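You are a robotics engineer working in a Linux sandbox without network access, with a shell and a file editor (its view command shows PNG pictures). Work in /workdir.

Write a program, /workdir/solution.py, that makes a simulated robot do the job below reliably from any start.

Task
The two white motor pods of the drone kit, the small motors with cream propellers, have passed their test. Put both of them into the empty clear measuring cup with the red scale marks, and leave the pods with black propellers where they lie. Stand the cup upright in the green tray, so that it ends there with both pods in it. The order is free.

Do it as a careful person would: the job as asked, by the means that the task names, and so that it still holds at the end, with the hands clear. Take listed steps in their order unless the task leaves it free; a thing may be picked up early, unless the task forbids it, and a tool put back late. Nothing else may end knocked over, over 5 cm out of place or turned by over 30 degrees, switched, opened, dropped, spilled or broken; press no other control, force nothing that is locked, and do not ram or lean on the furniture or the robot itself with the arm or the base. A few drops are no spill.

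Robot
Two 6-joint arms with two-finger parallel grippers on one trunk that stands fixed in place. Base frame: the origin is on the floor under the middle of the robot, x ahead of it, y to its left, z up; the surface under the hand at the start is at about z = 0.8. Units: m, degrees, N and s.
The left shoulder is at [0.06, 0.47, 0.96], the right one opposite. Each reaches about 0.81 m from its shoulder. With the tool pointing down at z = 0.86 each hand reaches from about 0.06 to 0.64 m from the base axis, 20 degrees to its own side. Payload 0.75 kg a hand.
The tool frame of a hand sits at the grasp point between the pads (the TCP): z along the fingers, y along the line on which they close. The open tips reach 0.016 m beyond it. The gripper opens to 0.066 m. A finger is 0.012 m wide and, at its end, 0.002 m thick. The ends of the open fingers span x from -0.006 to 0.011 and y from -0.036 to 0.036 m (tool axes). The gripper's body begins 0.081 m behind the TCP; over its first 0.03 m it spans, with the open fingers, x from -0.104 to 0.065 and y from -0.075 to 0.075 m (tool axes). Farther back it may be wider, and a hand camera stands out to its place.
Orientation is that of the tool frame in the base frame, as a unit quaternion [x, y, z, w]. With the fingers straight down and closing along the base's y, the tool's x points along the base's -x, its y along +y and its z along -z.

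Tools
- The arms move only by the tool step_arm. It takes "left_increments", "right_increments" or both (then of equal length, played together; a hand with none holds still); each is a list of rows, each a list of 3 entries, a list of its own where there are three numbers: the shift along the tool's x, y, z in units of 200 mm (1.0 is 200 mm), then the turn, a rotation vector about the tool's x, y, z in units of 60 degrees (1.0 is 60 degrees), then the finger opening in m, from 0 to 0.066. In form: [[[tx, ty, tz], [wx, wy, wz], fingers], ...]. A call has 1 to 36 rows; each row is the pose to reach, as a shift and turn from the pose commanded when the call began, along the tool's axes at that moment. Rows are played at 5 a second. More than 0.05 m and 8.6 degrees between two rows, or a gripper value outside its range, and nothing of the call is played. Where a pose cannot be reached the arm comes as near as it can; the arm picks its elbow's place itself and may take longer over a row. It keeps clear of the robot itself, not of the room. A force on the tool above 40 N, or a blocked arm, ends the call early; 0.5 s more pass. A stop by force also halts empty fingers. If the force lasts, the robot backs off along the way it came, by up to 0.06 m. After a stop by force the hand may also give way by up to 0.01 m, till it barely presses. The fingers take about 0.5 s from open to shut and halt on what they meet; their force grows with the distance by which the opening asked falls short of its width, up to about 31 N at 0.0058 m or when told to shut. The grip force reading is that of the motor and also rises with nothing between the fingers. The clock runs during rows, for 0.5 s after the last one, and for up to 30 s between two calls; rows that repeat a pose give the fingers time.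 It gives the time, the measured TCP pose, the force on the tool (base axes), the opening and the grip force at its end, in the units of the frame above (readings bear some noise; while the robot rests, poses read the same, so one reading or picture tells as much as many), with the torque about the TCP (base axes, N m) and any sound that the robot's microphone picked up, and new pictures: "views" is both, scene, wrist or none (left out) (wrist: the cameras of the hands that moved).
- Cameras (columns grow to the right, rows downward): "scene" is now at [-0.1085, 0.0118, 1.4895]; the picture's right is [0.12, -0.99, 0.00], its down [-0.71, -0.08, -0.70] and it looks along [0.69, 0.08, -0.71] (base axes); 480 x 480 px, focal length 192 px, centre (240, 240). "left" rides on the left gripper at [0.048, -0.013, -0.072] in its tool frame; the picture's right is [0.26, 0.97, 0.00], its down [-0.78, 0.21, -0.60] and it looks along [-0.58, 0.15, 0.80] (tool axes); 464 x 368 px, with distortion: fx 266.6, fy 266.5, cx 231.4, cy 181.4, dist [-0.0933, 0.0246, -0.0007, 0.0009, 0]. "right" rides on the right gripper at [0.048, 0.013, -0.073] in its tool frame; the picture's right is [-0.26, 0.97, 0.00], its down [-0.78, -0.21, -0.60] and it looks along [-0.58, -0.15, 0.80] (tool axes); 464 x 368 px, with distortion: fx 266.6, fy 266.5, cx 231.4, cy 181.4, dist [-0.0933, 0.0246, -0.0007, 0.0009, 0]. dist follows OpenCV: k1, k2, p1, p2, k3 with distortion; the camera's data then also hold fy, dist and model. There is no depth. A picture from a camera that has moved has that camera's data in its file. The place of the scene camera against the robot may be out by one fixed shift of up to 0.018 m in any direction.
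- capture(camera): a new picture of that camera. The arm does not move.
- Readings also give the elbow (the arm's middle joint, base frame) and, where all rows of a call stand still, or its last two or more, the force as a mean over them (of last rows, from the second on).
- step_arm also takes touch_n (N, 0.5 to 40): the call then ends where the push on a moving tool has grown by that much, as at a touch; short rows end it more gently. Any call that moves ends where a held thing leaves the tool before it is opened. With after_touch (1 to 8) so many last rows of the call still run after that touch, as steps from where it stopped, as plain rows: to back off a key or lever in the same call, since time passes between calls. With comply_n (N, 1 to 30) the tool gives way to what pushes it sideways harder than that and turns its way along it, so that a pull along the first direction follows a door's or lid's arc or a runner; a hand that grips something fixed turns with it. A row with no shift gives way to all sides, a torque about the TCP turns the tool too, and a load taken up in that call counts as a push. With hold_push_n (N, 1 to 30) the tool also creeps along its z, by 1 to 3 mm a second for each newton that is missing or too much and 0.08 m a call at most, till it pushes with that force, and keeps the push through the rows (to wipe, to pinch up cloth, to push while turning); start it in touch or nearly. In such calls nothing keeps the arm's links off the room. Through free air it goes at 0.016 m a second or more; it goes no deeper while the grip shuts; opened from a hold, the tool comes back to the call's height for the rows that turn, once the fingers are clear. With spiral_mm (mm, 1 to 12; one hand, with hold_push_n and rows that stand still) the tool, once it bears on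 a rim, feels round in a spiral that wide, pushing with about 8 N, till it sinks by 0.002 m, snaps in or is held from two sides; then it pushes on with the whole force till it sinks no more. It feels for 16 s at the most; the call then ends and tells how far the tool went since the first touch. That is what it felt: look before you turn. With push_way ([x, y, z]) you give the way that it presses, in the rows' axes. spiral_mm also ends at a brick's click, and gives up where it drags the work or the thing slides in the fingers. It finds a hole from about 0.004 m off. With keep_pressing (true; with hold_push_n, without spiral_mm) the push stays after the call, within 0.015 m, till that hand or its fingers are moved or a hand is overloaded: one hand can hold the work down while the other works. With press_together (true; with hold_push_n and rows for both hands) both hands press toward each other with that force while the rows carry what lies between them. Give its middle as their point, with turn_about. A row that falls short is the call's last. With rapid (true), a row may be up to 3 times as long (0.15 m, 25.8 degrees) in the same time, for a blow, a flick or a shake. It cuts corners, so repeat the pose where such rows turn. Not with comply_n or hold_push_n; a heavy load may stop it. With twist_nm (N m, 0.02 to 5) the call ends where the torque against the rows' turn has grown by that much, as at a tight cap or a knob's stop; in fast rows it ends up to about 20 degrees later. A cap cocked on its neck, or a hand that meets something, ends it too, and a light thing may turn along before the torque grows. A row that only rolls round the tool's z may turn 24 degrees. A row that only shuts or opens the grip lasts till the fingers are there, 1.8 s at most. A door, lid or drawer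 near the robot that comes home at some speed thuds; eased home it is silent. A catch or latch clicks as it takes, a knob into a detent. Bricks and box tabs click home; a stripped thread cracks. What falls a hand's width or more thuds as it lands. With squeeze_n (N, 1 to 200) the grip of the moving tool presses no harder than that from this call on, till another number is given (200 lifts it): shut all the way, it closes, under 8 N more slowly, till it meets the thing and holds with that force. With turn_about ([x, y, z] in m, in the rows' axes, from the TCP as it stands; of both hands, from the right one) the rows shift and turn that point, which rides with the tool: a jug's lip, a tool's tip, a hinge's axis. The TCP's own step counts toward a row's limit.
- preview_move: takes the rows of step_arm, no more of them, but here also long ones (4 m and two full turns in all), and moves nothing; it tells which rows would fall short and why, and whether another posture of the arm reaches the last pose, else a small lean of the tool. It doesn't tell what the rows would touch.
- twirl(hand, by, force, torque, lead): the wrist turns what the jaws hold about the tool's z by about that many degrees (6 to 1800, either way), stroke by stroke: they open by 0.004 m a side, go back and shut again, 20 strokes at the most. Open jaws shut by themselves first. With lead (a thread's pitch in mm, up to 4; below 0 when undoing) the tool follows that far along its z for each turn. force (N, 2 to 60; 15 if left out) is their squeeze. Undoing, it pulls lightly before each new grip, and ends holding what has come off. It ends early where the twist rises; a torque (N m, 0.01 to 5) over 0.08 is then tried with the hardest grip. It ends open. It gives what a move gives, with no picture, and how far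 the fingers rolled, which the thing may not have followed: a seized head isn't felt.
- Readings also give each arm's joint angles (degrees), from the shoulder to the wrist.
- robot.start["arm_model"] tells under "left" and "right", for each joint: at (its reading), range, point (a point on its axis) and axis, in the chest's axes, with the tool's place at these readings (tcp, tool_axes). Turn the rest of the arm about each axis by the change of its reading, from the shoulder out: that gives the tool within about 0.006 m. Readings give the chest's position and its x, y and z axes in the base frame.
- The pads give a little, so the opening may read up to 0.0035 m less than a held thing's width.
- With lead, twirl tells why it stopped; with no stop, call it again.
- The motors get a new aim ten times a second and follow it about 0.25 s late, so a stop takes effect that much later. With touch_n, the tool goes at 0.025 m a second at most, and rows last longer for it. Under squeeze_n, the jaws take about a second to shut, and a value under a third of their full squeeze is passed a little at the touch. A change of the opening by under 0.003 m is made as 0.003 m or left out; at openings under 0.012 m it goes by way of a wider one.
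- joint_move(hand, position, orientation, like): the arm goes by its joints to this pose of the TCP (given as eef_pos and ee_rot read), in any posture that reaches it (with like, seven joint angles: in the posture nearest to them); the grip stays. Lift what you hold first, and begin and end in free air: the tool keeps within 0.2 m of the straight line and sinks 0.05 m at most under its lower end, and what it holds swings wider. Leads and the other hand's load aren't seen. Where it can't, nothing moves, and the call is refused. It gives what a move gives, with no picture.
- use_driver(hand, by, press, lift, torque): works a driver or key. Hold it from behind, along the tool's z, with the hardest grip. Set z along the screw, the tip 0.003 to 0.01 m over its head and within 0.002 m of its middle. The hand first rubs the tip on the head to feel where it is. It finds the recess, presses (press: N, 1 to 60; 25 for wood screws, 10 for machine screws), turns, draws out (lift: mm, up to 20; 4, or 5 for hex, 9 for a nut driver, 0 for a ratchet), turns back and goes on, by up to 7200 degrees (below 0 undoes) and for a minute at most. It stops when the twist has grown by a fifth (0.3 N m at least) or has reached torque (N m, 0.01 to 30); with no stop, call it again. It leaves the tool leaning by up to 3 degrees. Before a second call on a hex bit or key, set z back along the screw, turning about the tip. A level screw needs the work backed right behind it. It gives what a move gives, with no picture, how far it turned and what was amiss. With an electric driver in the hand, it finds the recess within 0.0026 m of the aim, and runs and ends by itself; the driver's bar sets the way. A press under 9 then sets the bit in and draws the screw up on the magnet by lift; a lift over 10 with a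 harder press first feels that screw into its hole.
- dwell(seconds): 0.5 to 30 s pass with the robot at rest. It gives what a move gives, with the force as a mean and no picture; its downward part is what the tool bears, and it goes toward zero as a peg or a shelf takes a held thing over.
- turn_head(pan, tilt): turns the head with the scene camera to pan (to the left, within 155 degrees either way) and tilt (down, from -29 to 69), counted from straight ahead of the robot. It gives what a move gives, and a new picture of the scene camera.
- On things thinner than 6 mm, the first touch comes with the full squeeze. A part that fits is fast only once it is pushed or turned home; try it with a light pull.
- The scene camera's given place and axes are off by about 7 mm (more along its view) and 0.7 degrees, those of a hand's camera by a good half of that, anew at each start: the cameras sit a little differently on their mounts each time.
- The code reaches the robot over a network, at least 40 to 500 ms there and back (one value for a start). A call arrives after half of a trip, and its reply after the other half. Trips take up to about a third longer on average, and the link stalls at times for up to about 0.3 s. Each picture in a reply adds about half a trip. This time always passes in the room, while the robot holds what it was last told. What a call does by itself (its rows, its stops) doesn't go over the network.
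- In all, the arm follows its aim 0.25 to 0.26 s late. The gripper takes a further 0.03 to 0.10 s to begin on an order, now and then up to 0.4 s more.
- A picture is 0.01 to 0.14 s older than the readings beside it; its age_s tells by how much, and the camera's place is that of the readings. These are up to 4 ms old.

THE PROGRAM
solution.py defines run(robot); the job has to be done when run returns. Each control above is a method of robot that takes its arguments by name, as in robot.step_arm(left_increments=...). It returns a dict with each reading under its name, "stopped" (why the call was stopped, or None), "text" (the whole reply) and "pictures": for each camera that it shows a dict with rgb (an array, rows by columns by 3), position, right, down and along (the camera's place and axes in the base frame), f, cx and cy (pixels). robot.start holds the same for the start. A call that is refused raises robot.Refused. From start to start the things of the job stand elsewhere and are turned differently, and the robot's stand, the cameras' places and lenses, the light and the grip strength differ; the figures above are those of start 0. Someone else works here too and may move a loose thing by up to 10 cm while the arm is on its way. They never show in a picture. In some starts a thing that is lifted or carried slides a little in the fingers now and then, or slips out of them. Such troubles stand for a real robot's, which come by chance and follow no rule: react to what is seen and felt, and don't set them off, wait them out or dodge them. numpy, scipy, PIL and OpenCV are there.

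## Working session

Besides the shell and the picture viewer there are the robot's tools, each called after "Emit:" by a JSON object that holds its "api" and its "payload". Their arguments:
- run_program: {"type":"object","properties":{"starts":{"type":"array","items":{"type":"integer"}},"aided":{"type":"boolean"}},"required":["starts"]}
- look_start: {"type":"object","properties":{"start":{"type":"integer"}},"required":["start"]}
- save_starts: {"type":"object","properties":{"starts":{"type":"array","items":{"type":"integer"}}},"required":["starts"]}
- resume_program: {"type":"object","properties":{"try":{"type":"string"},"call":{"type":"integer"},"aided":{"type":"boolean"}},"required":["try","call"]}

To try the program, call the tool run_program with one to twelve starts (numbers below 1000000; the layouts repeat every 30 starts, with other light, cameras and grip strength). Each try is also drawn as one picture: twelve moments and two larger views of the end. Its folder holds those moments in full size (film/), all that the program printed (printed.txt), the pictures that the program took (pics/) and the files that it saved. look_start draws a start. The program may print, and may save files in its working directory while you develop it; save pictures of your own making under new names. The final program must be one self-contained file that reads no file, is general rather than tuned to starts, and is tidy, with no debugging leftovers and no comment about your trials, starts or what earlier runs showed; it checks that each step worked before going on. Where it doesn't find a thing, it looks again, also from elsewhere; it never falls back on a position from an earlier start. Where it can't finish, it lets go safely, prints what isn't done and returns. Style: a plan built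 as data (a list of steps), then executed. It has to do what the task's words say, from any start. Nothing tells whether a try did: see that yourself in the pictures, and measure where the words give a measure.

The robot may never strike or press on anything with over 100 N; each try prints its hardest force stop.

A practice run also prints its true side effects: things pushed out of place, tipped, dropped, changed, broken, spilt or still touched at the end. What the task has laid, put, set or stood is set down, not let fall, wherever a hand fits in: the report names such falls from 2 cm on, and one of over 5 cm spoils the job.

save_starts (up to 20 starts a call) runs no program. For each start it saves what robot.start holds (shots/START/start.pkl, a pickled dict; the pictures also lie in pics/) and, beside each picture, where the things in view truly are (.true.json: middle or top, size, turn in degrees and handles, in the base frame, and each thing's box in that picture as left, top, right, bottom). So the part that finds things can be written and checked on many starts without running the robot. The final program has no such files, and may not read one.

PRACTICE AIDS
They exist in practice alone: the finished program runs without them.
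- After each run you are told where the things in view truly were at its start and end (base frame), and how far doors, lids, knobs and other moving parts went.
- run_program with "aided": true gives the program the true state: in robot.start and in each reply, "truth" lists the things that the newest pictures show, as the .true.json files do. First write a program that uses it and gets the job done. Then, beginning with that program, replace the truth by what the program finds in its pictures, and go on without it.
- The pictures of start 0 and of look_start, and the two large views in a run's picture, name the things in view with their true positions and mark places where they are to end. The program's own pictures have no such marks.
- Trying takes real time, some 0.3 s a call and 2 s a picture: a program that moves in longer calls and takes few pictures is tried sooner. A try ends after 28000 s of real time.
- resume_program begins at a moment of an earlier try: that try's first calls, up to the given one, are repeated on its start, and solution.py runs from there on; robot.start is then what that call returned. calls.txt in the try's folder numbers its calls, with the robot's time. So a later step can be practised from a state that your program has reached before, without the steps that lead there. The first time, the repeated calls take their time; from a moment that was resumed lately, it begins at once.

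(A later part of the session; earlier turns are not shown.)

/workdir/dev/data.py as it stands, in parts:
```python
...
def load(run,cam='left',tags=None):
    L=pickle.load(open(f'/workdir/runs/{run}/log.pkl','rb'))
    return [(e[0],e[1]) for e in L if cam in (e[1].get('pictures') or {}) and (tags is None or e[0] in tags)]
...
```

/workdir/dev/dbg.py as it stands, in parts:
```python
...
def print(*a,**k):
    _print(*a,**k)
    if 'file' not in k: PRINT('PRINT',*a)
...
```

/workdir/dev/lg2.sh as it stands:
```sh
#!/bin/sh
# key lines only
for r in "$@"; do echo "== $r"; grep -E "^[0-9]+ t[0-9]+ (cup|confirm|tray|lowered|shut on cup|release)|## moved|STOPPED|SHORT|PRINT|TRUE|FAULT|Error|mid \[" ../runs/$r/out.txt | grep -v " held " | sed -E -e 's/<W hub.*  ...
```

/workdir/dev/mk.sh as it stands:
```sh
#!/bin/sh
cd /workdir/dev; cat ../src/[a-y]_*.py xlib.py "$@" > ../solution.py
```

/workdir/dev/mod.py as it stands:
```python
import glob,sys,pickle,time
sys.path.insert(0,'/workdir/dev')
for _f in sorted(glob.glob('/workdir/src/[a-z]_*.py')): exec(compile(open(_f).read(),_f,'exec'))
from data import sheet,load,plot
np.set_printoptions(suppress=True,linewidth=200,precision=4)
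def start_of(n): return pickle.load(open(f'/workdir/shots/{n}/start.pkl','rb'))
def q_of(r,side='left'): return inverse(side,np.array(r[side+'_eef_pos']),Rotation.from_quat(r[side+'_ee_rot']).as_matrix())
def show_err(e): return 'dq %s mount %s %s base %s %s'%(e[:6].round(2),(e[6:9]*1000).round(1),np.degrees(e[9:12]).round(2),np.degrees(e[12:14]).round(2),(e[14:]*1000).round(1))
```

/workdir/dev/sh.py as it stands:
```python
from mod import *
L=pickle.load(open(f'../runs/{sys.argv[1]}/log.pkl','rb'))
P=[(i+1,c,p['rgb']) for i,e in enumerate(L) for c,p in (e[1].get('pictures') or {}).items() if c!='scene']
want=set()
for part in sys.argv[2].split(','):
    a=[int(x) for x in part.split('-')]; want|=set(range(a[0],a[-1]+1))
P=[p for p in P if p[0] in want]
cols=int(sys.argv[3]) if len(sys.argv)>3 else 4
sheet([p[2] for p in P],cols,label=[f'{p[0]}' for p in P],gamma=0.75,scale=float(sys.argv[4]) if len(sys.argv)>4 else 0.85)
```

Emit:
{"api": "run_program", "payload": {"starts": [240,241,243,244,245,246,248]}}

```text
start 240: the program ran to its end; ended at 529 s after 204 calls; force stops 0; side effects: none; picture: runs/046_start240/film.png
truly, at the start (base frame, m): white clockwise motor pod middle [0.654, 0.169, 0.82], turned 2.0 degrees; measuring cup middle [0.315, 0.273, 0.84], turned -127.0 degrees; white clockwise motor pod middle [0.578, 0.102, 0.816], turned -63.0 degrees; green pass tray top [0.319, -0.116, 0.803], turned 153.0 degrees; pass tray middle [0.319, -0.116, 0.811], turned 153.0 degrees; arm card middle [0.497, 0.234, 0.804], turned 177.0 degrees; micro plug middle [0.478, 0.106, 0.802], turned -93.0 degrees; arm card middle [0.532, -0.024, 0.801], turned -88.0 degrees; zip bag middle [0.508, 0.118, 0.803], its own corners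 [[0.462, 0.15, 0.804], [0.458, 0.092, 0.805], [0.552, 0.086, 0.802], [0.556, 0.144, 0.805]], 100% lying open; charging lead middle [0.507, 0.12, 0.801]; guide cover middle [0.56, 0.241, 0.803], turned to -0.0 degrees (shut 0.0, open 178.0); build guide middle [0.56, 0.241, 0.802], turned -86.0 degrees; parts list middle [0.565, 0.239, 0.8], its own corners [[0.487, 0.288, 0.8], [0.494, 0.18, 0.8], [0.644, 0.191, 0.8], [0.636, 0.298, 0.8]], 100% lying open; hub power key middle [0.523, 0.423, 0.806], slid to -0.0 (shut 0.0, open 0.002); arm card middle [0.591, 0.231, 0.806], turned 180.0 degrees; black anticlockwise motor pod middle [0.589, 0.166, 0.821], turned 87.0 degrees
truly, at the end (base frame, m): white clockwise motor pod middle [0.321, -0.116, 0.874], turned -162.0 degrees; measuring cup middle [0.321, -0.115, 0.844], turned -129.0 degrees; white clockwise motor pod middle [0.316, -0.111, 0.865], turned -127.0 degrees; green pass tray top [0.319, -0.116, 0.803], turned 153.0 degrees; guide cover middle [0.56, 0.241, 0.803], turned to -0.0 degrees (shut 0.0, open 178.0); charger start key middle [0.603, -0.436, 0.833], slid to -0.0 (shut 0.0, open 0.002); arm card middle [0.591, 0.231, 0.806], turned 180.0 degrees; arm card middle [0.497, 0.234, 0.804], turned 177.0 degrees; charger mode slider middle [0.602, -0.366, 0.838], slid to 0.0 (shut 0.0, open 0.032); flight cell middle [0.518, -0.458, 0.804], turned 19.0 degrees; cell charger middle [0.64, -0.4, 0.817], turned -90.0 degrees; mixing pot middle [0.7, 0.3, 0.82], turned -90.0 degrees; flight cell middle [0.51, -0.402, 0.804], turned 6.0 degrees; flight cell middle [0.51, -0.514, 0.804], turned 32.0 degrees; flight hub middle [0.55, 0.45, 0.809], turned -90.0 degrees; spare anticlockwise propeller middle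 [0.57, -0.616, 0.807], turned -89.0 degrees
truly, parts that move: guide cover turns from 0 (shut) to 178 (open) degrees: -0 at the start, -0 to -0 on the way, -0 at the end; hub power key slides from 0 (shut) to 2 (open) mm: -0 at the start, -0 to -0 on the way, -0 at the end; throttle dial turns from 0 (shut) to 120 (open) degrees: 0 at the start, 0 to 0 on the way, 0 at the end; bottom third parts cabinet drawer slides from 0 (shut) to 125 (open) mm: 0 at the start, 0 to 0 on the way, 0 at the end; propeller turns from 0 (shut) to 360 (open) degrees: 1.3 at the start, 0 to 10.1 on the way, 0.1 at the end; propeller turns from 0 (shut) to 360 (open) degrees: 1.3 at the start, 1.3 to 1.3 on the way, 1.3 at the end; propeller turns from 0 (shut) to 360 (open) degrees: 0 at the start, 0 to 0 on the way, 0 at the end; propeller turns from 0 (shut) to 360 (open) degrees: 0 at the start, 0 to 0 on the way, 0 at the end
Both white pods are in the cup, and the cup stands in the tray.

start 241: the program ran to its end; ended at 473 s after 190 calls; force stops 5, the hardest at 40 N; side effects: none; picture: runs/046_start241/film.png
truly, at the start (base frame, m): white clockwise motor pod middle [0.704, 0.119, 0.82], turned 2.0 degrees; measuring cup middle [0.384, 0.245, 0.84], turned -77.0 degrees; white clockwise motor pod middle [0.628, 0.052, 0.816], turned -63.0 degrees; green pass tray top [0.313, -0.108, 0.803], turned 149.0 degrees; pass tray middle [0.313, -0.108, 0.811], turned 149.0 degrees; arm card middle [0.547, 0.184, 0.804], turned 177.0 degrees; micro plug middle [0.528, 0.056, 0.802], turned -93.0 degrees; hub power key middle [0.573, 0.373, 0.806], slid to -0.0 (shut 0.0, open 0.002); guide cover middle [0.61, 0.19, 0.803], turned to -0.0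 degrees (shut 0.0, open 178.0); zip bag middle [0.558, 0.068, 0.803], its own corners [[0.512, 0.1, 0.804], [0.508, 0.042, 0.805], [0.602, 0.036, 0.802], [0.606, 0.094, 0.805]], 100% lying open; build guide middle [0.61, 0.19, 0.802], turned -86.0 degrees; charging lead middle [0.557, 0.07, 0.801]; USB plug middle [0.568, 0.074, 0.803], turned -124.0 degrees; arm card middle [0.641, 0.181, 0.806], turned 180.0 degrees; arm card middle [0.582, -0.075, 0.801], turned -88.0 degrees; flight hub middle [0.6, 0.4, 0.809], turned -90.0 degrees
truly, at the end (base frame, m): white clockwise motor pod middle [0.315, -0.106, 0.876], turned -139.0 degrees; measuring cup middle [0.314, -0.107, 0.844], turned -77.0 degrees; white clockwise motor pod middle [0.312, -0.105, 0.865], turned -102.0 degrees; green pass tray top [0.313, -0.108, 0.803], turned 149.0 degrees; arm card middle [0.547, 0.184, 0.804], turned 177.0 degrees; flight hub middle [0.6, 0.4, 0.809], turned -90.0 degrees; guide cover middle [0.61, 0.19, 0.803], turned to -0.0 degrees (shut 0.0, open 178.0); arm card middle [0.641, 0.181, 0.806], turned 180.0 degrees; charger mode slider middle [0.652, -0.416, 0.838], slid to 0.0 (shut 0.0, open 0.032); flight cell middle [0.56, -0.452, 0.804], turned 6.0 degrees; flight cell middle [0.568, -0.396, 0.804], turned -7.0 degrees; charger start key middle [0.653, -0.486, 0.833], slid to -0.0 (shut 0.0, open 0.002); flight cell middle [0.568, -0.508, 0.804], turned 19.0 degrees; mixing pot middle [0.75, 0.25, 0.82], turned -90.0 degrees; flight cell middle [0.56, -0.564, 0.804], turned 32.0 degrees; cell charger middle [0.69, -0.45, 0.817], turned -90.0 degrees
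truly, parts that move: hub power key slides from 0 (shut) to 2 (open) mm: -0 at the start, -0 to -0 on the way, -0 at the end; guide cover turns from 0 (shut) to 178 (open) degrees: -0 at the start, -0 to -0 on the way, -0 at the end; throttle dial turns from 0 (shut) to 120 (open) degrees: 0 at the start, 0 to 0 on the way, 0 at the end; propeller turns from 0 (shut) to 360 (open) degrees: 1.3 at the start, 0 to 7.3 on the way, 1.3 at the end; charger mode slider slides from 0 (shut) to 32 (open) mm: 0 at the start, 0 to 0 on the way, 0 at the end; thrust stand switch turns from 0 (shut) to 24 (open) degrees: 0 at the start, 0 to 0 on the way, 0 at the end; propeller turns from 0 (shut) to 360 (open) degrees: 0 at the start, 0 to 0.8 on the way, 0.8 at the end; propeller turns from 0 (shut) to 360 (open) degrees: 1.3 at the start, 1.3 to 1.3 on the way, 1.3 at the end
Both white pods are in the cup, and the cup stands in the tray.

start 243: the program ran to its end; ended at 450 s after 172 calls; force stops 0; side effects: none; picture: runs/046_start243/film.png
truly, at the start (base frame, m): white clockwise motor pod middle [0.654, 0.169, 0.82], turned 2.0 degrees; measuring cup middle [0.241, 0.231, 0.84], turned 80.0 degrees; white clockwise motor pod middle [0.578, 0.102, 0.816], turned -63.0 degrees; green pass tray top [0.403, -0.12, 0.803], turned 46.0 degrees; pass tray middle [0.403, -0.12, 0.811], turned 46.0 degrees; micro plug middle [0.478, 0.106, 0.802], turned -93.0 degrees; arm card middle [0.532, -0.024, 0.801], turned -88.0 degrees; zip bag middle [0.508, 0.118, 0.803], its own corners [[0.462, 0.15, 0.804], [0.458, 0.092, 0.805], [0.552, 0.086, 0.802], [0.556, 0.144, 0.805]], 100% lying open; propeller middle [0.586, 0.123, 0.821], turned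 to 0.0 degrees (shut 0.0, open 360.0); arm card middle [0.497, 0.234, 0.804], turned 177.0 degrees; throttle dial middle [0.6, -0.22, 0.852], turned to 0.0 degrees (shut 0.0, open 120.0); drone canopy middle [0.618, 0.061, 0.809], turned -90.0 degrees; black anticlockwise motor pod middle [0.589, 0.166, 0.821], turned 87.0 degrees; thrust stand middle [0.63, -0.18, 0.846], turned -90.0 degrees; hub power key middle [0.523, 0.423, 0.806], slid to -0.0 (shut 0.0, open 0.002)
truly, at the end (base frame, m): white clockwise motor pod middle [0.405, -0.121, 0.874], turned -153.0 degrees; measuring cup middle [0.404, -0.122, 0.844], turned 93.0 degrees; white clockwise motor pod middle [0.399, -0.118, 0.865], turned -112.0 degrees; green pass tray top [0.403, -0.12, 0.803], turned 46.0 degrees; guide cover middle [0.56, 0.241, 0.803], turned to -0.0 degrees (shut 0.0, open 178.0); arm card middle [0.591, 0.231, 0.806], turned 180.0 degrees; charger start key middle [0.603, -0.436, 0.833], slid to -0.0 (shut 0.0, open 0.002); arm card middle [0.497, 0.234, 0.804], turned 177.0 degrees; charger mode slider middle [0.602, -0.366, 0.838], slid to 0.0 (shut 0.0, open 0.032); mixing pot middle [0.7, 0.3, 0.82], turned -90.0 degrees; flight cell middle [0.518, -0.458, 0.804], turned 19.0 degrees; cell charger middle [0.64, -0.4, 0.817], turned -90.0 degrees; flight cell middle [0.51, -0.402, 0.804], turned 6.0 degrees; flight hub middle [0.55, 0.45, 0.809], turned -90.0 degrees; flight cell middle [0.518, -0.346, 0.804], turned -7.0 degrees; flight cell middle [0.51, -0.514, 0.804], turned 32.0 degrees
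truly, parts that move: propeller turns from 0 (shut) to 360 (open) degrees: 0 at the start, 0 to 8.7 on the way, -0 at the end; throttle dial turns from 0 (shut) to 120 (open) degrees: 0 at the start, 0 to 0 on the way, 0 at the end; hub power key slides from 0 (shut) to 2 (open) mm: -0 at the start, -0 to -0 on the way, -0 at the end; charger start key slides from 0 (shut) to 2 (open) mm: -0 at the start, -0 to -0 on the way, -0 at the end; bench scale tare button slides from 0 (shut) to 2 (open) mm: -0 at the start, -0 to -0 on the way, -0 at the end; bottom third parts cabinet drawer slides from 0 (shut) to 125 (open) mm: 0 at the start, 0 to 0 on the way, 0 at the end; bottom right parts cabinet drawer slides from 0 (shut) to 125 (open) mm: 0 at the start, 0 to 0 on the way, 0 at the end; guide cover turns from 0 (shut) to 178 (open) degrees: -0 at the start, -0 to -0 on the way, -0 at the end
Trying to find the cup and see what is in it: the cup has been moved.
Both white pods are in the cup, and the cup stands in the tray.

start 244: the program ran to its end; ended at 549 s after 226 calls; force stops 0; side effects: none; picture: runs/046_start244/film.png
truly, at the start (base frame, m): white clockwise motor pod middle [0.704, 0.119, 0.82], turned 2.0 degrees; measuring cup middle [0.409, 0.111, 0.84], turned 132.0 degrees; white clockwise motor pod middle [0.628, 0.052, 0.816], turned -63.0 degrees; green pass tray top [0.319, -0.179, 0.803], turned 36.0 degrees; pass tray middle [0.319, -0.179, 0.811], turned 36.0 degrees; micro plug middle [0.528, 0.056, 0.802], turned -93.0 degrees; arm card middle [0.582, -0.075, 0.801], turned -88.0 degrees; zip bag middle [0.558, 0.068, 0.803], its own corners [[0.512, 0.1, 0.804], [0.508, 0.042, 0.805], [0.602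, 0.036, 0.802], [0.606, 0.094, 0.805]], 100% lying open; arm card middle [0.547, 0.184, 0.804], turned 177.0 degrees; charging lead middle [0.557, 0.07, 0.801]; USB plug middle [0.568, 0.074, 0.803], turned -124.0 degrees
truly, at the end (base frame, m): white clockwise motor pod middle [0.319, -0.182, 0.874], turned -141.0 degrees; measuring cup middle [0.319, -0.181, 0.844], turned 134.0 degrees; white clockwise motor pod middle [0.312, -0.18, 0.865], turned -99.0 degrees; green pass tray top [0.319, -0.179, 0.803], turned 36.0 degrees; arm card middle [0.547, 0.184, 0.804], turned 177.0 degrees; flight hub middle [0.6, 0.4, 0.809], turned -90.0 degrees; guide cover middle [0.61, 0.19, 0.803], turned to -0.0 degrees (shut 0.0, open 178.0); arm card middle [0.641, 0.181, 0.806], turned 180.0 degrees; flight cell middle [0.56, -0.452, 0.804], turned 6.0 degrees; flight cell middle [0.568, -0.396, 0.804], turned -7.0 degrees; charger mode slider middle [0.652, -0.416, 0.838], slid to 0.0 (shut 0.0, open 0.032); flight cell middle [0.568, -0.508, 0.804], turned 19.0 degrees; mixing pot middle [0.75, 0.25, 0.82], turned -90.0 degrees; flight cell middle [0.56, -0.564, 0.804], turned 32.0 degrees; zip bag middle [0.558, 0.068, 0.803], its own corners [[0.512, 0.1, 0.804], [0.508, 0.042, 0.805], [0.602, 0.036, 0.804], [0.606, 0.094, 0.805]], 100% lying open; cell charger middle [0.69, -0.45, 0.817], turned -90.0 degrees
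truly, parts that move: throttle dial turns from 0 (shut) to 120 (open) degrees: 0 at the start, 0 to 0 on the way, 0 at the end; thrust stand switch turns from 0 (shut) to 24 (open) degrees: 0 at the start, 0 to 0 on the way, 0 at the end; guide cover turns from 0 (shut) to 178 (open) degrees: -0 at the start, -0 to -0 on the way, -0 at the end; propeller turns from 0 (shut) to 360 (open) degrees: 1.3 at the start, 1.3 to 1.3 on the way, 1.3 at the end; propeller turns from 0 (shut) to 360 (open) degrees: 0 at the start, 0 to 0 on the way, 0 at the end; hub power key slides from 0 (shut) to 2 (open) mm: -0 at the start, -0 to -0 on the way, -0 at the end; charger mode slider slides from 0 (shut) to 32 (open) mm: 0 at the start, 0 to 0 on the way, 0 at the end; propeller turns from 0 (shut) to 360 (open) degrees: 1.3 at the start, -9.9 to 9 on the way, -9.9 at the end
Trying to take hold of the cup: the cup may have been moved.
Trying to take hold of the cup: the cup may have been moved.
Trying to find the cup and see what is in it: the cup has been moved.
Both white pods are in the cup, and the cup stands in the tray.

start 245: the program ran to its end; ended at 478 s after 192 calls; force stops 0; side effects: none; picture: runs/046_start245/film.png
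truly, at the start (base frame, m): white clockwise motor pod middle [0.654, 0.119, 0.82], turned 2.0 degrees; measuring cup middle [0.321, 0.16, 0.84], turned -40.0 degrees; white clockwise motor pod middle [0.578, 0.052, 0.816], turned -63.0 degrees; green pass tray top [0.28, -0.006, 0.803], turned -98.0 degrees; pass tray middle [0.28, -0.006, 0.811], turned -98.0 degrees; arm card middle [0.497, 0.184, 0.804], turned 177.0 degrees; arm card middle [0.532, -0.075, 0.801], turned -88.0 degrees; zip bag middle [0.508, 0.068, 0.803], its own corners [[0.462, 0.1, 0.804], [0.458, 0.042, 0.805], [0.552, 0.036, 0.802], [0.556, 0.094, 0.805]], 100% lying open; hub power key middle [0.523, 0.373, 0.806], slid to -0.0 (shut 0.0, open 0.002); guide cover middle [0.56, 0.19, 0.803], turned to -0.0 degrees (shut 0.0, open 178.0); flight hub middle [0.55, 0.4, 0.809], turned -90.0 degrees; build guide middle [0.56, 0.19, 0.802], turned -86.0 degrees; parts list middle [0.565, 0.189, 0.8], its own corners [[0.487, 0.237, 0.8], [0.494, 0.13, 0.8], [0.644, 0.14, 0.8], [0.636, 0.248, 0.8]], 100% lying open; arm card middle [0.591, 0.181, 0.806], turned 180.0 degrees; arm card middle [0.597, 0.192, 0.804], turned -180.0 degrees; black anticlockwise motor pod middle [0.589, 0.116, 0.821], turned 87.0 degrees
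truly, at the end (base frame, m): white clockwise motor pod middle [0.282, -0.007, 0.876], turned -177.0 degrees; measuring cup middle [0.282, -0.005, 0.844], turned -41.0 degrees; white clockwise motor pod middle [0.28, -0.004, 0.866], turned -136.0 degrees; green pass tray top [0.28, -0.006, 0.803], turned -98.0 degrees; charger mode slider middle [0.602, -0.416, 0.838], slid to 0.0 (shut 0.0, open 0.032); flight hub middle [0.55, 0.4, 0.809], turned -90.0 degrees; guide cover middle [0.56, 0.191, 0.803], turned to -0.0 degrees (shut 0.0, open 178.0); arm card middle [0.591, 0.182, 0.806], turned -180.0 degrees; charger start key middle [0.603, -0.486, 0.833], slid to -0.0 (shut 0.0, open 0.002); arm card middle [0.497, 0.184, 0.804], turned 178.0 degrees; flight cell middle [0.51, -0.452, 0.804], turned 6.0 degrees; flight cell middle [0.518, -0.396, 0.804], turned -7.0 degrees; mixing pot middle [0.7, 0.25, 0.82], turned -90.0 degrees; flight cell middle [0.518, -0.508, 0.804], turned 19.0 degrees; cell charger middle [0.64, -0.45, 0.817], turned -90.0 degrees; flight cell middle [0.51, -0.564, 0.804], turned 32.0 degrees
truly, parts that move: hub power key slides from 0 (shut) to 2 (open) mm: -0 at the start, -0 to -0 on the way, -0 at the end; guide cover turns from 0 (shut) to 178 (open) degrees: -0 at the start, -0 to -0 on the way, -0 at the end; throttle dial turns from 0 (shut) to 120 (open) degrees: 0 at the start, 0 to 0 on the way, 0 at the end; thrust stand switch turns from 0 (shut) to 24 (open) degrees: 0 at the start, 0 to 0 on the way, 0 at the end; charger mode slider slides from 0 (shut) to 32 (open) mm: 0 at the start, 0 to 0 on the way, 0 at the end; propeller turns from 0 (shut) to 360 (open) degrees: 0 at the start, -0.8 to 6.7 on the way, -0.8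 at the end; propeller turns from 0 (shut) to 360 (open) degrees: 0 at the start, 0 to 0 on the way, 0 at the end; propeller turns from 0 (shut) to 360 (open) degrees: 1.3 at the start, 1.3 to 1.3 on the way, 1.3 at the end
Both white pods are in the cup, and the cup stands in the tray.

start 246: the program ran to its end; ended at 426 s after 168 calls; force stops 0; side effects: none; picture: runs/046_start246/film.png
truly, at the start (base frame, m): white clockwise motor pod middle [0.704, 0.169, 0.82], turned 2.0 degrees; measuring cup middle [0.288, 0.18, 0.84], turned -28.0 degrees; white clockwise motor pod middle [0.628, 0.102, 0.816], turned -63.0 degrees; green pass tray top [0.359, 0.022, 0.803], turned -41.0 degrees; pass tray middle [0.359, 0.022, 0.811], turned -41.0 degrees; arm card middle [0.547, 0.234, 0.804], turned 177.0 degrees; arm card middle [0.582, -0.024, 0.801], turned -88.0 degrees; zip bag middle [0.558, 0.118, 0.803], its own corners [[0.512, 0.15, 0.804], [0.508, 0.092, 0.805], [0.602, 0.086, 0.802], [0.606, 0.144, 0.805]], 100% lying open; charging lead middle [0.557, 0.12, 0.801]; guide cover middle [0.61, 0.241, 0.803], turned to -0.0 degrees (shut 0.0, open 178.0); build guide middle [0.61, 0.241, 0.802], turned -86.0 degrees; hub power key middle [0.573, 0.423, 0.806], slid to -0.0 (shut 0.0, open 0.002); arm card middle [0.641, 0.231, 0.806], turned 180.0 degrees; black anticlockwise motor pod middle [0.639, 0.166, 0.821], turned 87.0 degrees; arm card middle [0.647, 0.242, 0.804], turned -180.0 degrees; flight hub middle [0.6, 0.45, 0.809], turned -90.0 degrees
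truly, at the end (base frame, m): white clockwise motor pod middle [0.364, 0.027, 0.875], turned 177.0 degrees; measuring cup middle [0.36, 0.021, 0.844], turned -28.0 degrees; white clockwise motor pod middle [0.355, 0.025, 0.865], turned -114.0 degrees; green pass tray top [0.359, 0.022, 0.803], turned -41.0 degrees; arm card middle [0.547, 0.234, 0.804], turned 177.0 degrees; guide cover middle [0.61, 0.241, 0.803], turned to -0.0 degrees (shut 0.0, open 178.0); arm card middle [0.641, 0.231, 0.806], turned 180.0 degrees; arm card middle [0.647, 0.242, 0.804], turned -180.0 degrees; black anticlockwise motor pod middle [0.639, 0.166, 0.821], turned 87.0 degrees; charger start key middle [0.653, -0.436, 0.833], slid to -0.0 (shut 0.0, open 0.002); flight cell middle [0.56, -0.402, 0.804], turned 6.0 degrees; flight cell middle [0.568, -0.458, 0.804], turned 19.0 degrees; charger mode slider middle [0.652, -0.366, 0.838], slid to 0.0 (shut 0.0, open 0.032); flight hub middle [0.6, 0.45, 0.809], turned -90.0 degrees; flight cell middle [0.56, -0.514, 0.804], turned 32.0 degrees; flight cell middle [0.568, -0.346, 0.804], turned -7.0 degrees
truly, parts that move: guide cover turns from 0 (shut) to 178 (open) degrees: -0 at the start, -0 to -0 on the way, -0 at the end; hub power key slides from 0 (shut) to 2 (open) mm: -0 at the start, -0 to -0 on the way, -0 at the end; throttle dial turns from 0 (shut) to 120 (open) degrees: 0 at the start, 0 to 0 on the way, 0 at the end; propeller turns from 0 (shut) to 360 (open) degrees: 1.3 at the start, 0 to 3.4 on the way, 0.1 at the end; charger mode slider slides from 0 (shut) to 32 (open) mm: 0 at the start, 0 to 0 on the way, 0 at the end; propeller turns from 0 (shut) to 360 (open) degrees: 0 at the start, 0 to 0 on the way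, 0 at the end; propeller turns from 0 (shut) to 360 (open) degrees: 1.3 at the start, 1.3 to 1.3 on the way, 1.3 at the end; charger start key slides from 0 (shut) to 2 (open) mm: -0 at the start, -0 to -0 on the way, -0 at the end
Both white pods are in the cup, and the cup stands in the tray.

start 248: the program ran to its end; ended at 472 s after 200 calls; force stops 0; side effects: none; picture: runs/046_start248/film.png
truly, at the start (base frame, m): white clockwise motor pod middle [0.654, 0.169, 0.82], turned 2.0 degrees; measuring cup middle [0.418, 0.187, 0.84], turned 98.0 degrees; white clockwise motor pod middle [0.578, 0.102, 0.816], turned -63.0 degrees; green pass tray top [0.307, -0.05, 0.803], turned 52.0 degrees; pass tray middle [0.307, -0.05, 0.811], turned 52.0 degrees; arm card middle [0.497, 0.234, 0.804], turned 177.0 degrees; micro plug middle [0.478, 0.106, 0.802], turned -93.0 degrees; zip bag middle [0.508, 0.118, 0.803], its own corners [[0.462, 0.15, 0.804], [0.458, 0.092, 0.805], [0.552, 0.086, 0.802], [0.556, 0.144, 0.805]], 100% lying open; guide cover middle [0.56, 0.24, 0.803], turned to -0.0 degrees (shut 0.0, open 178.0); build guide middle [0.56, 0.24, 0.802], turned -86.0 degrees; parts list middle [0.565, 0.239, 0.8], its own corners [[0.487, 0.287, 0.8], [0.494, 0.18, 0.8], [0.644, 0.19, 0.8], [0.636, 0.298, 0.8]], 100% lying open; black anticlockwise motor pod middle [0.589, 0.166, 0.821], turned 87.0 degrees; propeller middle [0.586, 0.123, 0.821], turned to 0.0 degrees (shut 0.0, open 360.0); arm card middle [0.591, 0.231, 0.806], turned 180.0 degrees; arm card middle [0.597, 0.242, 0.804], turned -180.0 degrees; propeller middle [0.601, 0.184, 0.806], turned to 1.3 degrees (shut 0.0, open 360.0)
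truly, at the end (base frame, m): white clockwise motor pod middle [0.299, -0.052, 0.877], turned 150.0 degrees; measuring cup middle [0.305, -0.052, 0.844], turned 99.0 degrees; white clockwise motor pod middle [0.311, -0.056, 0.864], turned -127.0 degrees; green pass tray top [0.307, -0.05, 0.803], turned 52.0 degrees; guide cover middle [0.56, 0.24, 0.803], turned to -0.0 degrees (shut 0.0, open 178.0); arm card middle [0.591, 0.231, 0.806], turned 180.0 degrees; arm card middle [0.597, 0.242, 0.804], turned -180.0 degrees; arm card middle [0.497, 0.234, 0.804], turned 177.0 degrees; charger start key middle [0.603, -0.436, 0.833], slid to -0.0 (shut 0.0, open 0.002); charger mode slider middle [0.602, -0.366, 0.838], slid to 0.0 (shut 0.0, open 0.032); black anticlockwise motor pod middle [0.589, 0.166, 0.821], turned 87.0 degrees; flight cell middle [0.518, -0.458, 0.804], turned 19.0 degrees; flight cell middle [0.51, -0.402, 0.804], turned 6.0 degrees; mixing pot middle [0.7, 0.3, 0.82], turned -90.0 degrees; flight cell middle [0.518, -0.346, 0.804], turned -7.0 degrees; flight cell middle [0.51, -0.514, 0.804], turned 32.0 degrees
truly, parts that move: guide cover turns from 0 (shut) to 178 (open) degrees: -0 at the start, -0 to -0 on the way, -0 at the end; propeller turns from 0 (shut) to 360 (open) degrees: 0 at the start, 0 to 0 on the way, 0 at the end; propeller turns from 0 (shut) to 360 (open) degrees: 1.3 at the start, 1.3 to 1.3 on the way, 1.3 at the end; throttle dial turns from 0 (shut) to 120 (open) degrees: 0 at the start, 0 to 0 on the way, 0 at the end; propeller turns from 0 (shut) to 360 (open) degrees: 0 at the start, 0 to 0 on the way, 0 at the end; charger mode slider slides from 0 (shut) to 32 (open) mm: 0 at the start, 0 to 0 on the way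, 0 at the end; propeller turns from 0 (shut) to 360 (open) degrees: 0 at the start, 0 to 8.3 on the way, 0.1 at the end; hub power key slides from 0 (shut) to 2 (open) mm: -0 at the start, -0 to -0 on the way, -0 at the end
Both white pods are in the cup, and the cup stands in the tray.
```

```bash
cd /workdir/runs/046_start241; ls . pics | head -20; head -5 calls.txt | cut -c1-300; grep -n -i "stop\|force" calls.txt | cut -c1-300 | head
```

```text
.:
calls.txt
film
film.png
pics
printed.txt
solution.py

pics:
000_left.json
000_left.png
000_right.json
000_right.png
000_scene.json
000_scene.png
008_left.json
008_left.png
011_left.json
011_left.png
014_left.json
1 0.9 s joint_move
2 4.6 s step_arm
3 5.6 s joint_move
4 10.7 s step_arm
5 13.2 s step_arm
```

```bash
cd /workdir; cp solution.py /tmp/final_v10.py; cd dev; ./mk.sh dbg.py
```

```text
(no output)
```

Emit:
{"api": "run_program", "payload": {"starts": [241,209], "aided": true}}

```text
start 241: the program ran to its end; ended at 580 s after 232 calls; force stops 6, the hardest at 40 N; side effects: none; picture: runs/047_start241/film.png
truly, at the start (base frame, m): white clockwise motor pod middle [0.704, 0.119, 0.82], turned 2.0 degrees; measuring cup middle [0.384, 0.245, 0.84], turned -77.0 degrees; white clockwise motor pod middle [0.628, 0.052, 0.816], turned -63.0 degrees; green pass tray top [0.313, -0.108, 0.803], turned 149.0 degrees; pass tray middle [0.313, -0.108, 0.811], turned 149.0 degrees; arm card middle [0.547, 0.184, 0.804], turned 177.0 degrees; micro plug middle [0.528, 0.056, 0.802], turned -93.0 degrees; hub power key middle [0.573, 0.373, 0.806], slid to -0.0 (shut 0.0, open 0.002); guide cover middle [0.61, 0.19, 0.803], turned to -0.0 degrees (shut 0.0, open 178.0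); zip bag middle [0.558, 0.068, 0.803], its own corners [[0.512, 0.1, 0.804], [0.508, 0.042, 0.805], [0.602, 0.036, 0.802], [0.606, 0.094, 0.805]], 100% lying open; build guide middle [0.61, 0.19, 0.802], turned -86.0 degrees; charging lead middle [0.557, 0.07, 0.801]; USB plug middle [0.568, 0.074, 0.803], turned -124.0 degrees; arm card middle [0.641, 0.181, 0.806], turned 180.0 degrees; arm card middle [0.582, -0.075, 0.801], turned -88.0 degrees; flight hub middle [0.6, 0.4, 0.809], turned -90.0 degrees
truly, at the end (base frame, m): white clockwise motor pod middle [0.308, -0.102, 0.875], turned 176.0 degrees; measuring cup middle [0.311, -0.105, 0.844], turned -70.0 degrees; white clockwise motor pod middle [0.318, -0.106, 0.864], turned -94.0 degrees; green pass tray top [0.313, -0.108, 0.803], turned 149.0 degrees; arm card middle [0.547, 0.184, 0.804], turned 177.0 degrees; flight hub middle [0.6, 0.4, 0.809], turned -90.0 degrees; guide cover middle [0.61, 0.19, 0.803], turned to -0.0 degrees (shut 0.0, open 178.0); charger mode slider middle [0.652, -0.416, 0.838], slid to 0.0 (shut 0.0, open 0.032); arm card middle [0.641, 0.181, 0.806], turned 180.0 degrees; flight cell middle [0.56, -0.452, 0.804], turned 6.0 degrees; flight cell middle [0.568, -0.396, 0.804], turned -7.0 degrees; charger start key middle [0.653, -0.486, 0.833], slid to -0.0 (shut 0.0, open 0.002); flight cell middle [0.568, -0.508, 0.804], turned 19.0 degrees; mixing pot middle [0.75, 0.25, 0.82], turned -90.0 degrees; flight cell middle [0.56, -0.564, 0.804], turned 32.0 degrees; cell charger middle [0.69, -0.45, 0.817], turned -90.0 degrees
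truly, parts that move: hub power key slides from 0 (shut) to 2 (open) mm: -0 at the start, -0 to -0 on the way, -0 at the end; guide cover turns from 0 (shut) to 178 (open) degrees: -0 at the start, -0 to -0 on the way, -0 at the end; throttle dial turns from 0 (shut) to 120 (open) degrees: 0 at the start, 0 to 0 on the way, 0 at the end; propeller turns from 0 (shut) to 360 (open) degrees: 1.3 at the start, -0.7 to 2.7 on the way, 1.3 at the end; charger mode slider slides from 0 (shut) to 32 (open) mm: 0 at the start, 0 to 0 on the way, 0 at the end; thrust stand switch turns from 0 (shut) to 24 (open) degrees: 0 at the start, 0 to 0 on the way, 0 at the end; propeller turns from 0 (shut) to 360 (open) degrees: 0 at the start, 0 to 0.7 on the way, 0.7 at the end; propeller turns from 0 (shut) to 360 (open) degrees: 1.3 at the start, 1.3 to 1.3 on the way, 1.3 at the end
Trying to take hold of the cup: the cup may have been moved.
Trying to take hold of the cup: the cup may have been moved.
Trying to find the cup and see what is in it: the cup has been moved.
Both white pods are in the cup, and the cup stands in the tray.

start 209: the program ran to its end; ended at 625 s after 227 calls; force stops 0; side effects: none; picture: runs/047_start209/film.png
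truly, at the start (base frame, m): measuring cup middle [0.353, 0.295, 0.84], turned -167.0 degrees; white clockwise motor pod middle [0.628, 0.102, 0.816], turned -63.0 degrees; green pass tray top [0.342, -0.11, 0.803], turned 142.0 degrees; pass tray middle [0.342, -0.11, 0.811], turned 142.0 degrees; hub power key middle [0.573, 0.423, 0.806], slid to -0.0 (shut 0.0, open 0.002); flight hub middle [0.6, 0.45, 0.809], turned -90.0 degrees; arm card middle [0.547, 0.234, 0.804], turned 177.0 degrees; guide cover middle [0.61, 0.241, 0.803], turned to -0.0 degrees (shut 0.0, open 178.0); build guide middle [0.61, 0.241, 0.802], turned -86.0 degrees; pair key middle [0.693, 0.568, 0.831], slid to -0.0 (shut 0.0, open 0.002); arm card middle [0.641, 0.231, 0.806], turned 180.0 degrees; arm card middle [0.582, -0.024, 0.801], turned -88.0 degrees; remote power key middle [0.693, 0.598, 0.831], slid to -0.0 (shut 0.0, open 0.002); zip bag middle [0.558, 0.118, 0.803], its own corners [[0.512, 0.15, 0.804], [0.508, 0.092, 0.805], [0.602, 0.086, 0.802], [0.606, 0.144, 0.805]], 100% lying open; charging lead middle [0.557, 0.12, 0.801]; USB plug middle [0.568, 0.124, 0.803], turned -124.0 degrees
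truly, at the end (base frame, m): white clockwise motor pod middle [0.338, -0.111, 0.877], turned -170.0 degrees; measuring cup middle [0.338, -0.111, 0.844], turned -173.0 degrees; white clockwise motor pod middle [0.335, -0.111, 0.866], turned -128.0 degrees; green pass tray top [0.342, -0.11, 0.803], turned 142.0 degrees; arm card middle [0.547, 0.234, 0.804], turned 177.0 degrees; guide cover middle [0.61, 0.241, 0.803], turned to -0.0 degrees (shut 0.0, open 178.0); arm card middle [0.641, 0.231, 0.806], turned 180.0 degrees; charger start key middle [0.653, -0.436, 0.833], slid to -0.0 (shut 0.0, open 0.002); charger mode slider middle [0.652, -0.366, 0.838], slid to 0.0 (shut 0.0, open 0.032); flight cell middle [0.56, -0.402, 0.804], turned 6.0 degrees; flight cell middle [0.568, -0.458, 0.804], turned 19.0 degrees; flight cell middle [0.56, -0.514, 0.804], turned 32.0 degrees; flight hub middle [0.6, 0.45, 0.809], turned -90.0 degrees; zip bag middle [0.558, 0.118, 0.803], its own corners [[0.512, 0.15, 0.804], [0.508, 0.092, 0.805], [0.602, 0.086, 0.804], [0.605, 0.144, 0.805]], 100% lying open; charging lead middle [0.557, 0.12, 0.802]; cell charger middle [0.69, -0.4, 0.817], turned -90.0 degrees
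truly, parts that move: hub power key slides from 0 (shut) to 2 (open) mm: -0 at the start, -0 to -0 on the way, -0 at the end; guide cover turns from 0 (shut) to 178 (open) degrees: -0 at the start, -0 to -0 on the way, -0 at the end; pair key slides from 0 (shut) to 2 (open) mm: -0 at the start, -0 to -0 on the way, -0 at the end; remote power key slides from 0 (shut) to 2 (open) mm: -0 at the start, -0 to -0 on the way, -0 at the end; charger start key slides from 0 (shut) to 2 (open) mm: -0 at the start, -0 to -0 on the way, -0 at the end; charger mode slider slides from 0 (shut) to 32 (open) mm: 0 at the start, 0 to 0 on the way, 0 at the end; throttle dial turns from 0 (shut) to 120 (open) degrees: 0 at the start, 0 to 0 on the way, 0 at the end; propeller turns from 0 (shut) to 360 (open) degrees: 1.3 at the start, -0.1 to 6.7 on the way, -0 at the end
Trying to stand the cup in the tray: the tray may have been moved.
Both white pods are in the cup, and the cup stands in the tray.
```

```bash
cd /workdir/dev; grep -B2 -A1 STOPPED ../runs/047_start241/out.txt | cut -c1-200; ./lg2.sh 047_start209
```

```text
      hub err(tool) [ 2.6 -1.3 -1.2] axis err [ 0.   0.  -0.7] q [ 39.  52.  37. -13.  50. -23.]
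152 t391 STEP bring it over the cup
STOPPED 154 stopped in row 4 (left hand): the force on the tool passed its limit at 40 N (the readings 0.0027 [ 40.  51.   0.  36. -14.  53. -21.]
STOPPED 155 stopped in row 5 (left hand): the force on the tool passed its limit at 40 N (the readings 0.0027 [ 42.  48.   0.  36. -16.  54. -12.]
STOPPED 156 stopped in row 8 (left hand): the force on the tool passed its limit at 40 N (the readings 0.0027 [ 50.  45.   0.  37. -22.  57.  11.]
STOPPED 157 stopped in row 3 (left hand): the force on the tool passed its limit at 40 N (the readings 0.0027 [ 50.  43.   0.  37. -22.  56.  12.]
STOPPED 158 stopped in row 3 (left hand): the force on the tool passed its limit at 40 N (the readings 0.0027 [ 51.  42.   0.  38. -22.  56.  13.]
161 t408 held <W hub [ 0.2396 -0.1637  0.9634] z [-0.1   0.83 -0.55] b -32 s 0.00> was <W hub [ 0.2399 -0.1644  0.9629] z [-0.1   0.83 -0.55] b -32 s 0.00> 0.4114 0.0027
--
      hub err(tool) [ 0.7  3.  -1.2] axis err [ 0.2 -0.  -0.6] q [ 34.  52.  39. -27.  50.  47.]
199 t499 STEP bring that one over the cup
STOPPED 200 stopped in row 3 (left hand): the force on the tool passed its limit at 40 N (the readings 0.0027 [ 34.  50.   0.  41. -26.  50.  49.]
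202 t506 held <W hub [ 0.3536 -0.0671  0.9563] z [-0.82  0.21 -0.53] b 54 s 0.00> was <W hub [ 0.3542 -0.0671  0.9579] z [-0.82  0.18 -0.54] b 54 s 0.00> 0.4013 0.0027
== 047_start209
34 cup [0.351 0.299 0.8 ] 0.698 l 0.613|43 tray [ 0.344 -0.106 0.8 ] 144 0.829|48 cf 0.718 2|51 cf 0.856 1|54 shut on cup 0.052 22.5| T 1 []| MV55 [0.355, 0.295, 0.877] 1| MV56 [0.345, 0.049, 0.878] 1| MV57 [0.344, 0.001, 0.878] 1| MV58 [0.343, -0.11, 0.88] 1|59 tray below 0.545| MV60 [0.351, 0.137, 0.878] 0| MV61 [0.351, 0.184, 0.877] 0| MV62 [0.352, 0.295, 0.877] 1| MV63 [0.352, 0.296, 0.846] 0| MV64 [0.352, 0.295, 0.84] 0|64 lowered -0.000 sunk 0|!! stand the cup in the tray: the tray may have been moved.|79 cup [0.350 0.299 0.8 ] 0.692 l 0.655|88 tray [ 0.344 -0.105 0.8 ] 144 0.830|91 cf 0.729 2|94 cf 0.885 1|97 shut on cup 0.052 21.7| T 0 []| MV98 [0.351, 0.294, 0.874] 1| MV99 [0.343, 0.048, 0.878] 1| MV100 [0.343, 0, 0.879] 1| MV101 [0.341, -0.11, 0.88] 0|102 tray below 0.512| MV103 [0.342, -0.111, 0.852] 0| MV104 [0.342, -0.11, 0.844] 0|104 lowered 0.000 sunk 0|118 cup [ 0.343 -0.106 0.803 ] 0.555 l 0.553|128 tray [ 0.344 -0.105 0.8 ] 144 0.823| T 0 []|160 cf 0.789 2|164 cf 0.944 1|168 cf 0.818 1|170 release pod 0.00 [-6 2 65.]| T 0 [[-4, 1, 65]]| MV172 [0.338, -0.111, 0.844] 0|184 cup [ 0.340 -0.106 0.803 ] 0.422 l 0.368|184 cup by pods [ 0.340 -0.106 0.803 ] 0.424 | pod 0.53 [-6 -2 63.]| pod 0.53 [-3 -2 63.]| T 0 [[-3, -1, 62]]| T 0 [[-3, -1, 62]]|198 cf 0.786 2|202 cf 0.877 1|206 cf 0.884 1|209 release pod 0.00 [ 3 -3 79.]| T 0 [[-1, -2, 78], [-3, -1, 61]]|224 cup [ 0.340 -0.106 0.803 ] 0.489 l 0.453|224 cup by pods [ 0.340 -0.106 0.803 ] 0.487 | pod 0.50 [-3 -1 63.]| pod 0.49 [ 3 -3 74.]| pod 0.50 [-4 -1 63.]| pod 0.49 [ 3 -3 73.]| T 0 [[0, 0, 73], [-3, 0, 62]]|PRINT Both white pods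 are in the cup, and the cup stands in the tray.|
```

```bash
cd /workdir/dev; python sh.py 047_start209 59,102,43 3 1.0; python - <<'EOF'
from mod import *
L=pickle.load(open('../runs/047_start241/log.pkl','rb'))
for i in (153,154,155,156,157,199):
    r=L[i][1]; print(i+1,r['left_eef_pos'],r['left_ft_force'],r['stopped'][:400])
EOF
```

```text
154 [0.6225, 0.052, 0.972] [14.4, -12.7, 5.8] stopped in row 4 (left hand): the force on the tool passed its limit at 40 N (the readings are from after the stop); the commanded pose is now the measured one
155 [0.6062, 0.0374, 1.0001] [15.2, -11.1, 5.1] stopped in row 5 (left hand): the force on the tool passed its limit at 40 N (the readings are from after the stop); the commanded pose is now the measured one
156 [0.5441, -0.0133, 1.0386] [-4.1, 4.8, -1.8] stopped in row 8 (left hand): the force on the tool passed its limit at 40 N (the readings are from after the stop); the commanded pose is now the measured one
157 [0.5416, -0.013, 1.0519] [-10.0, 10.8, -1.5] stopped in row 3 (left hand): the force on the tool passed its limit at 40 N (the readings are from after the stop); the commanded pose is now the measured one
158 [0.5371, -0.0132, 1.0573] [-18.3, 22.6, -10.9] stopped in row 3 (left hand): the force on the tool passed its limit at 40 N (the readings are from after the stop); the commanded pose is now the measured one
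200 [0.6708, 0.1312, 0.9624] [-27.7, 20.1, -4.4] stopped in row 3 (left hand): the force on the tool passed its limit at 40 N (the readings are from after the stop); the commanded pose is now the measured one
```

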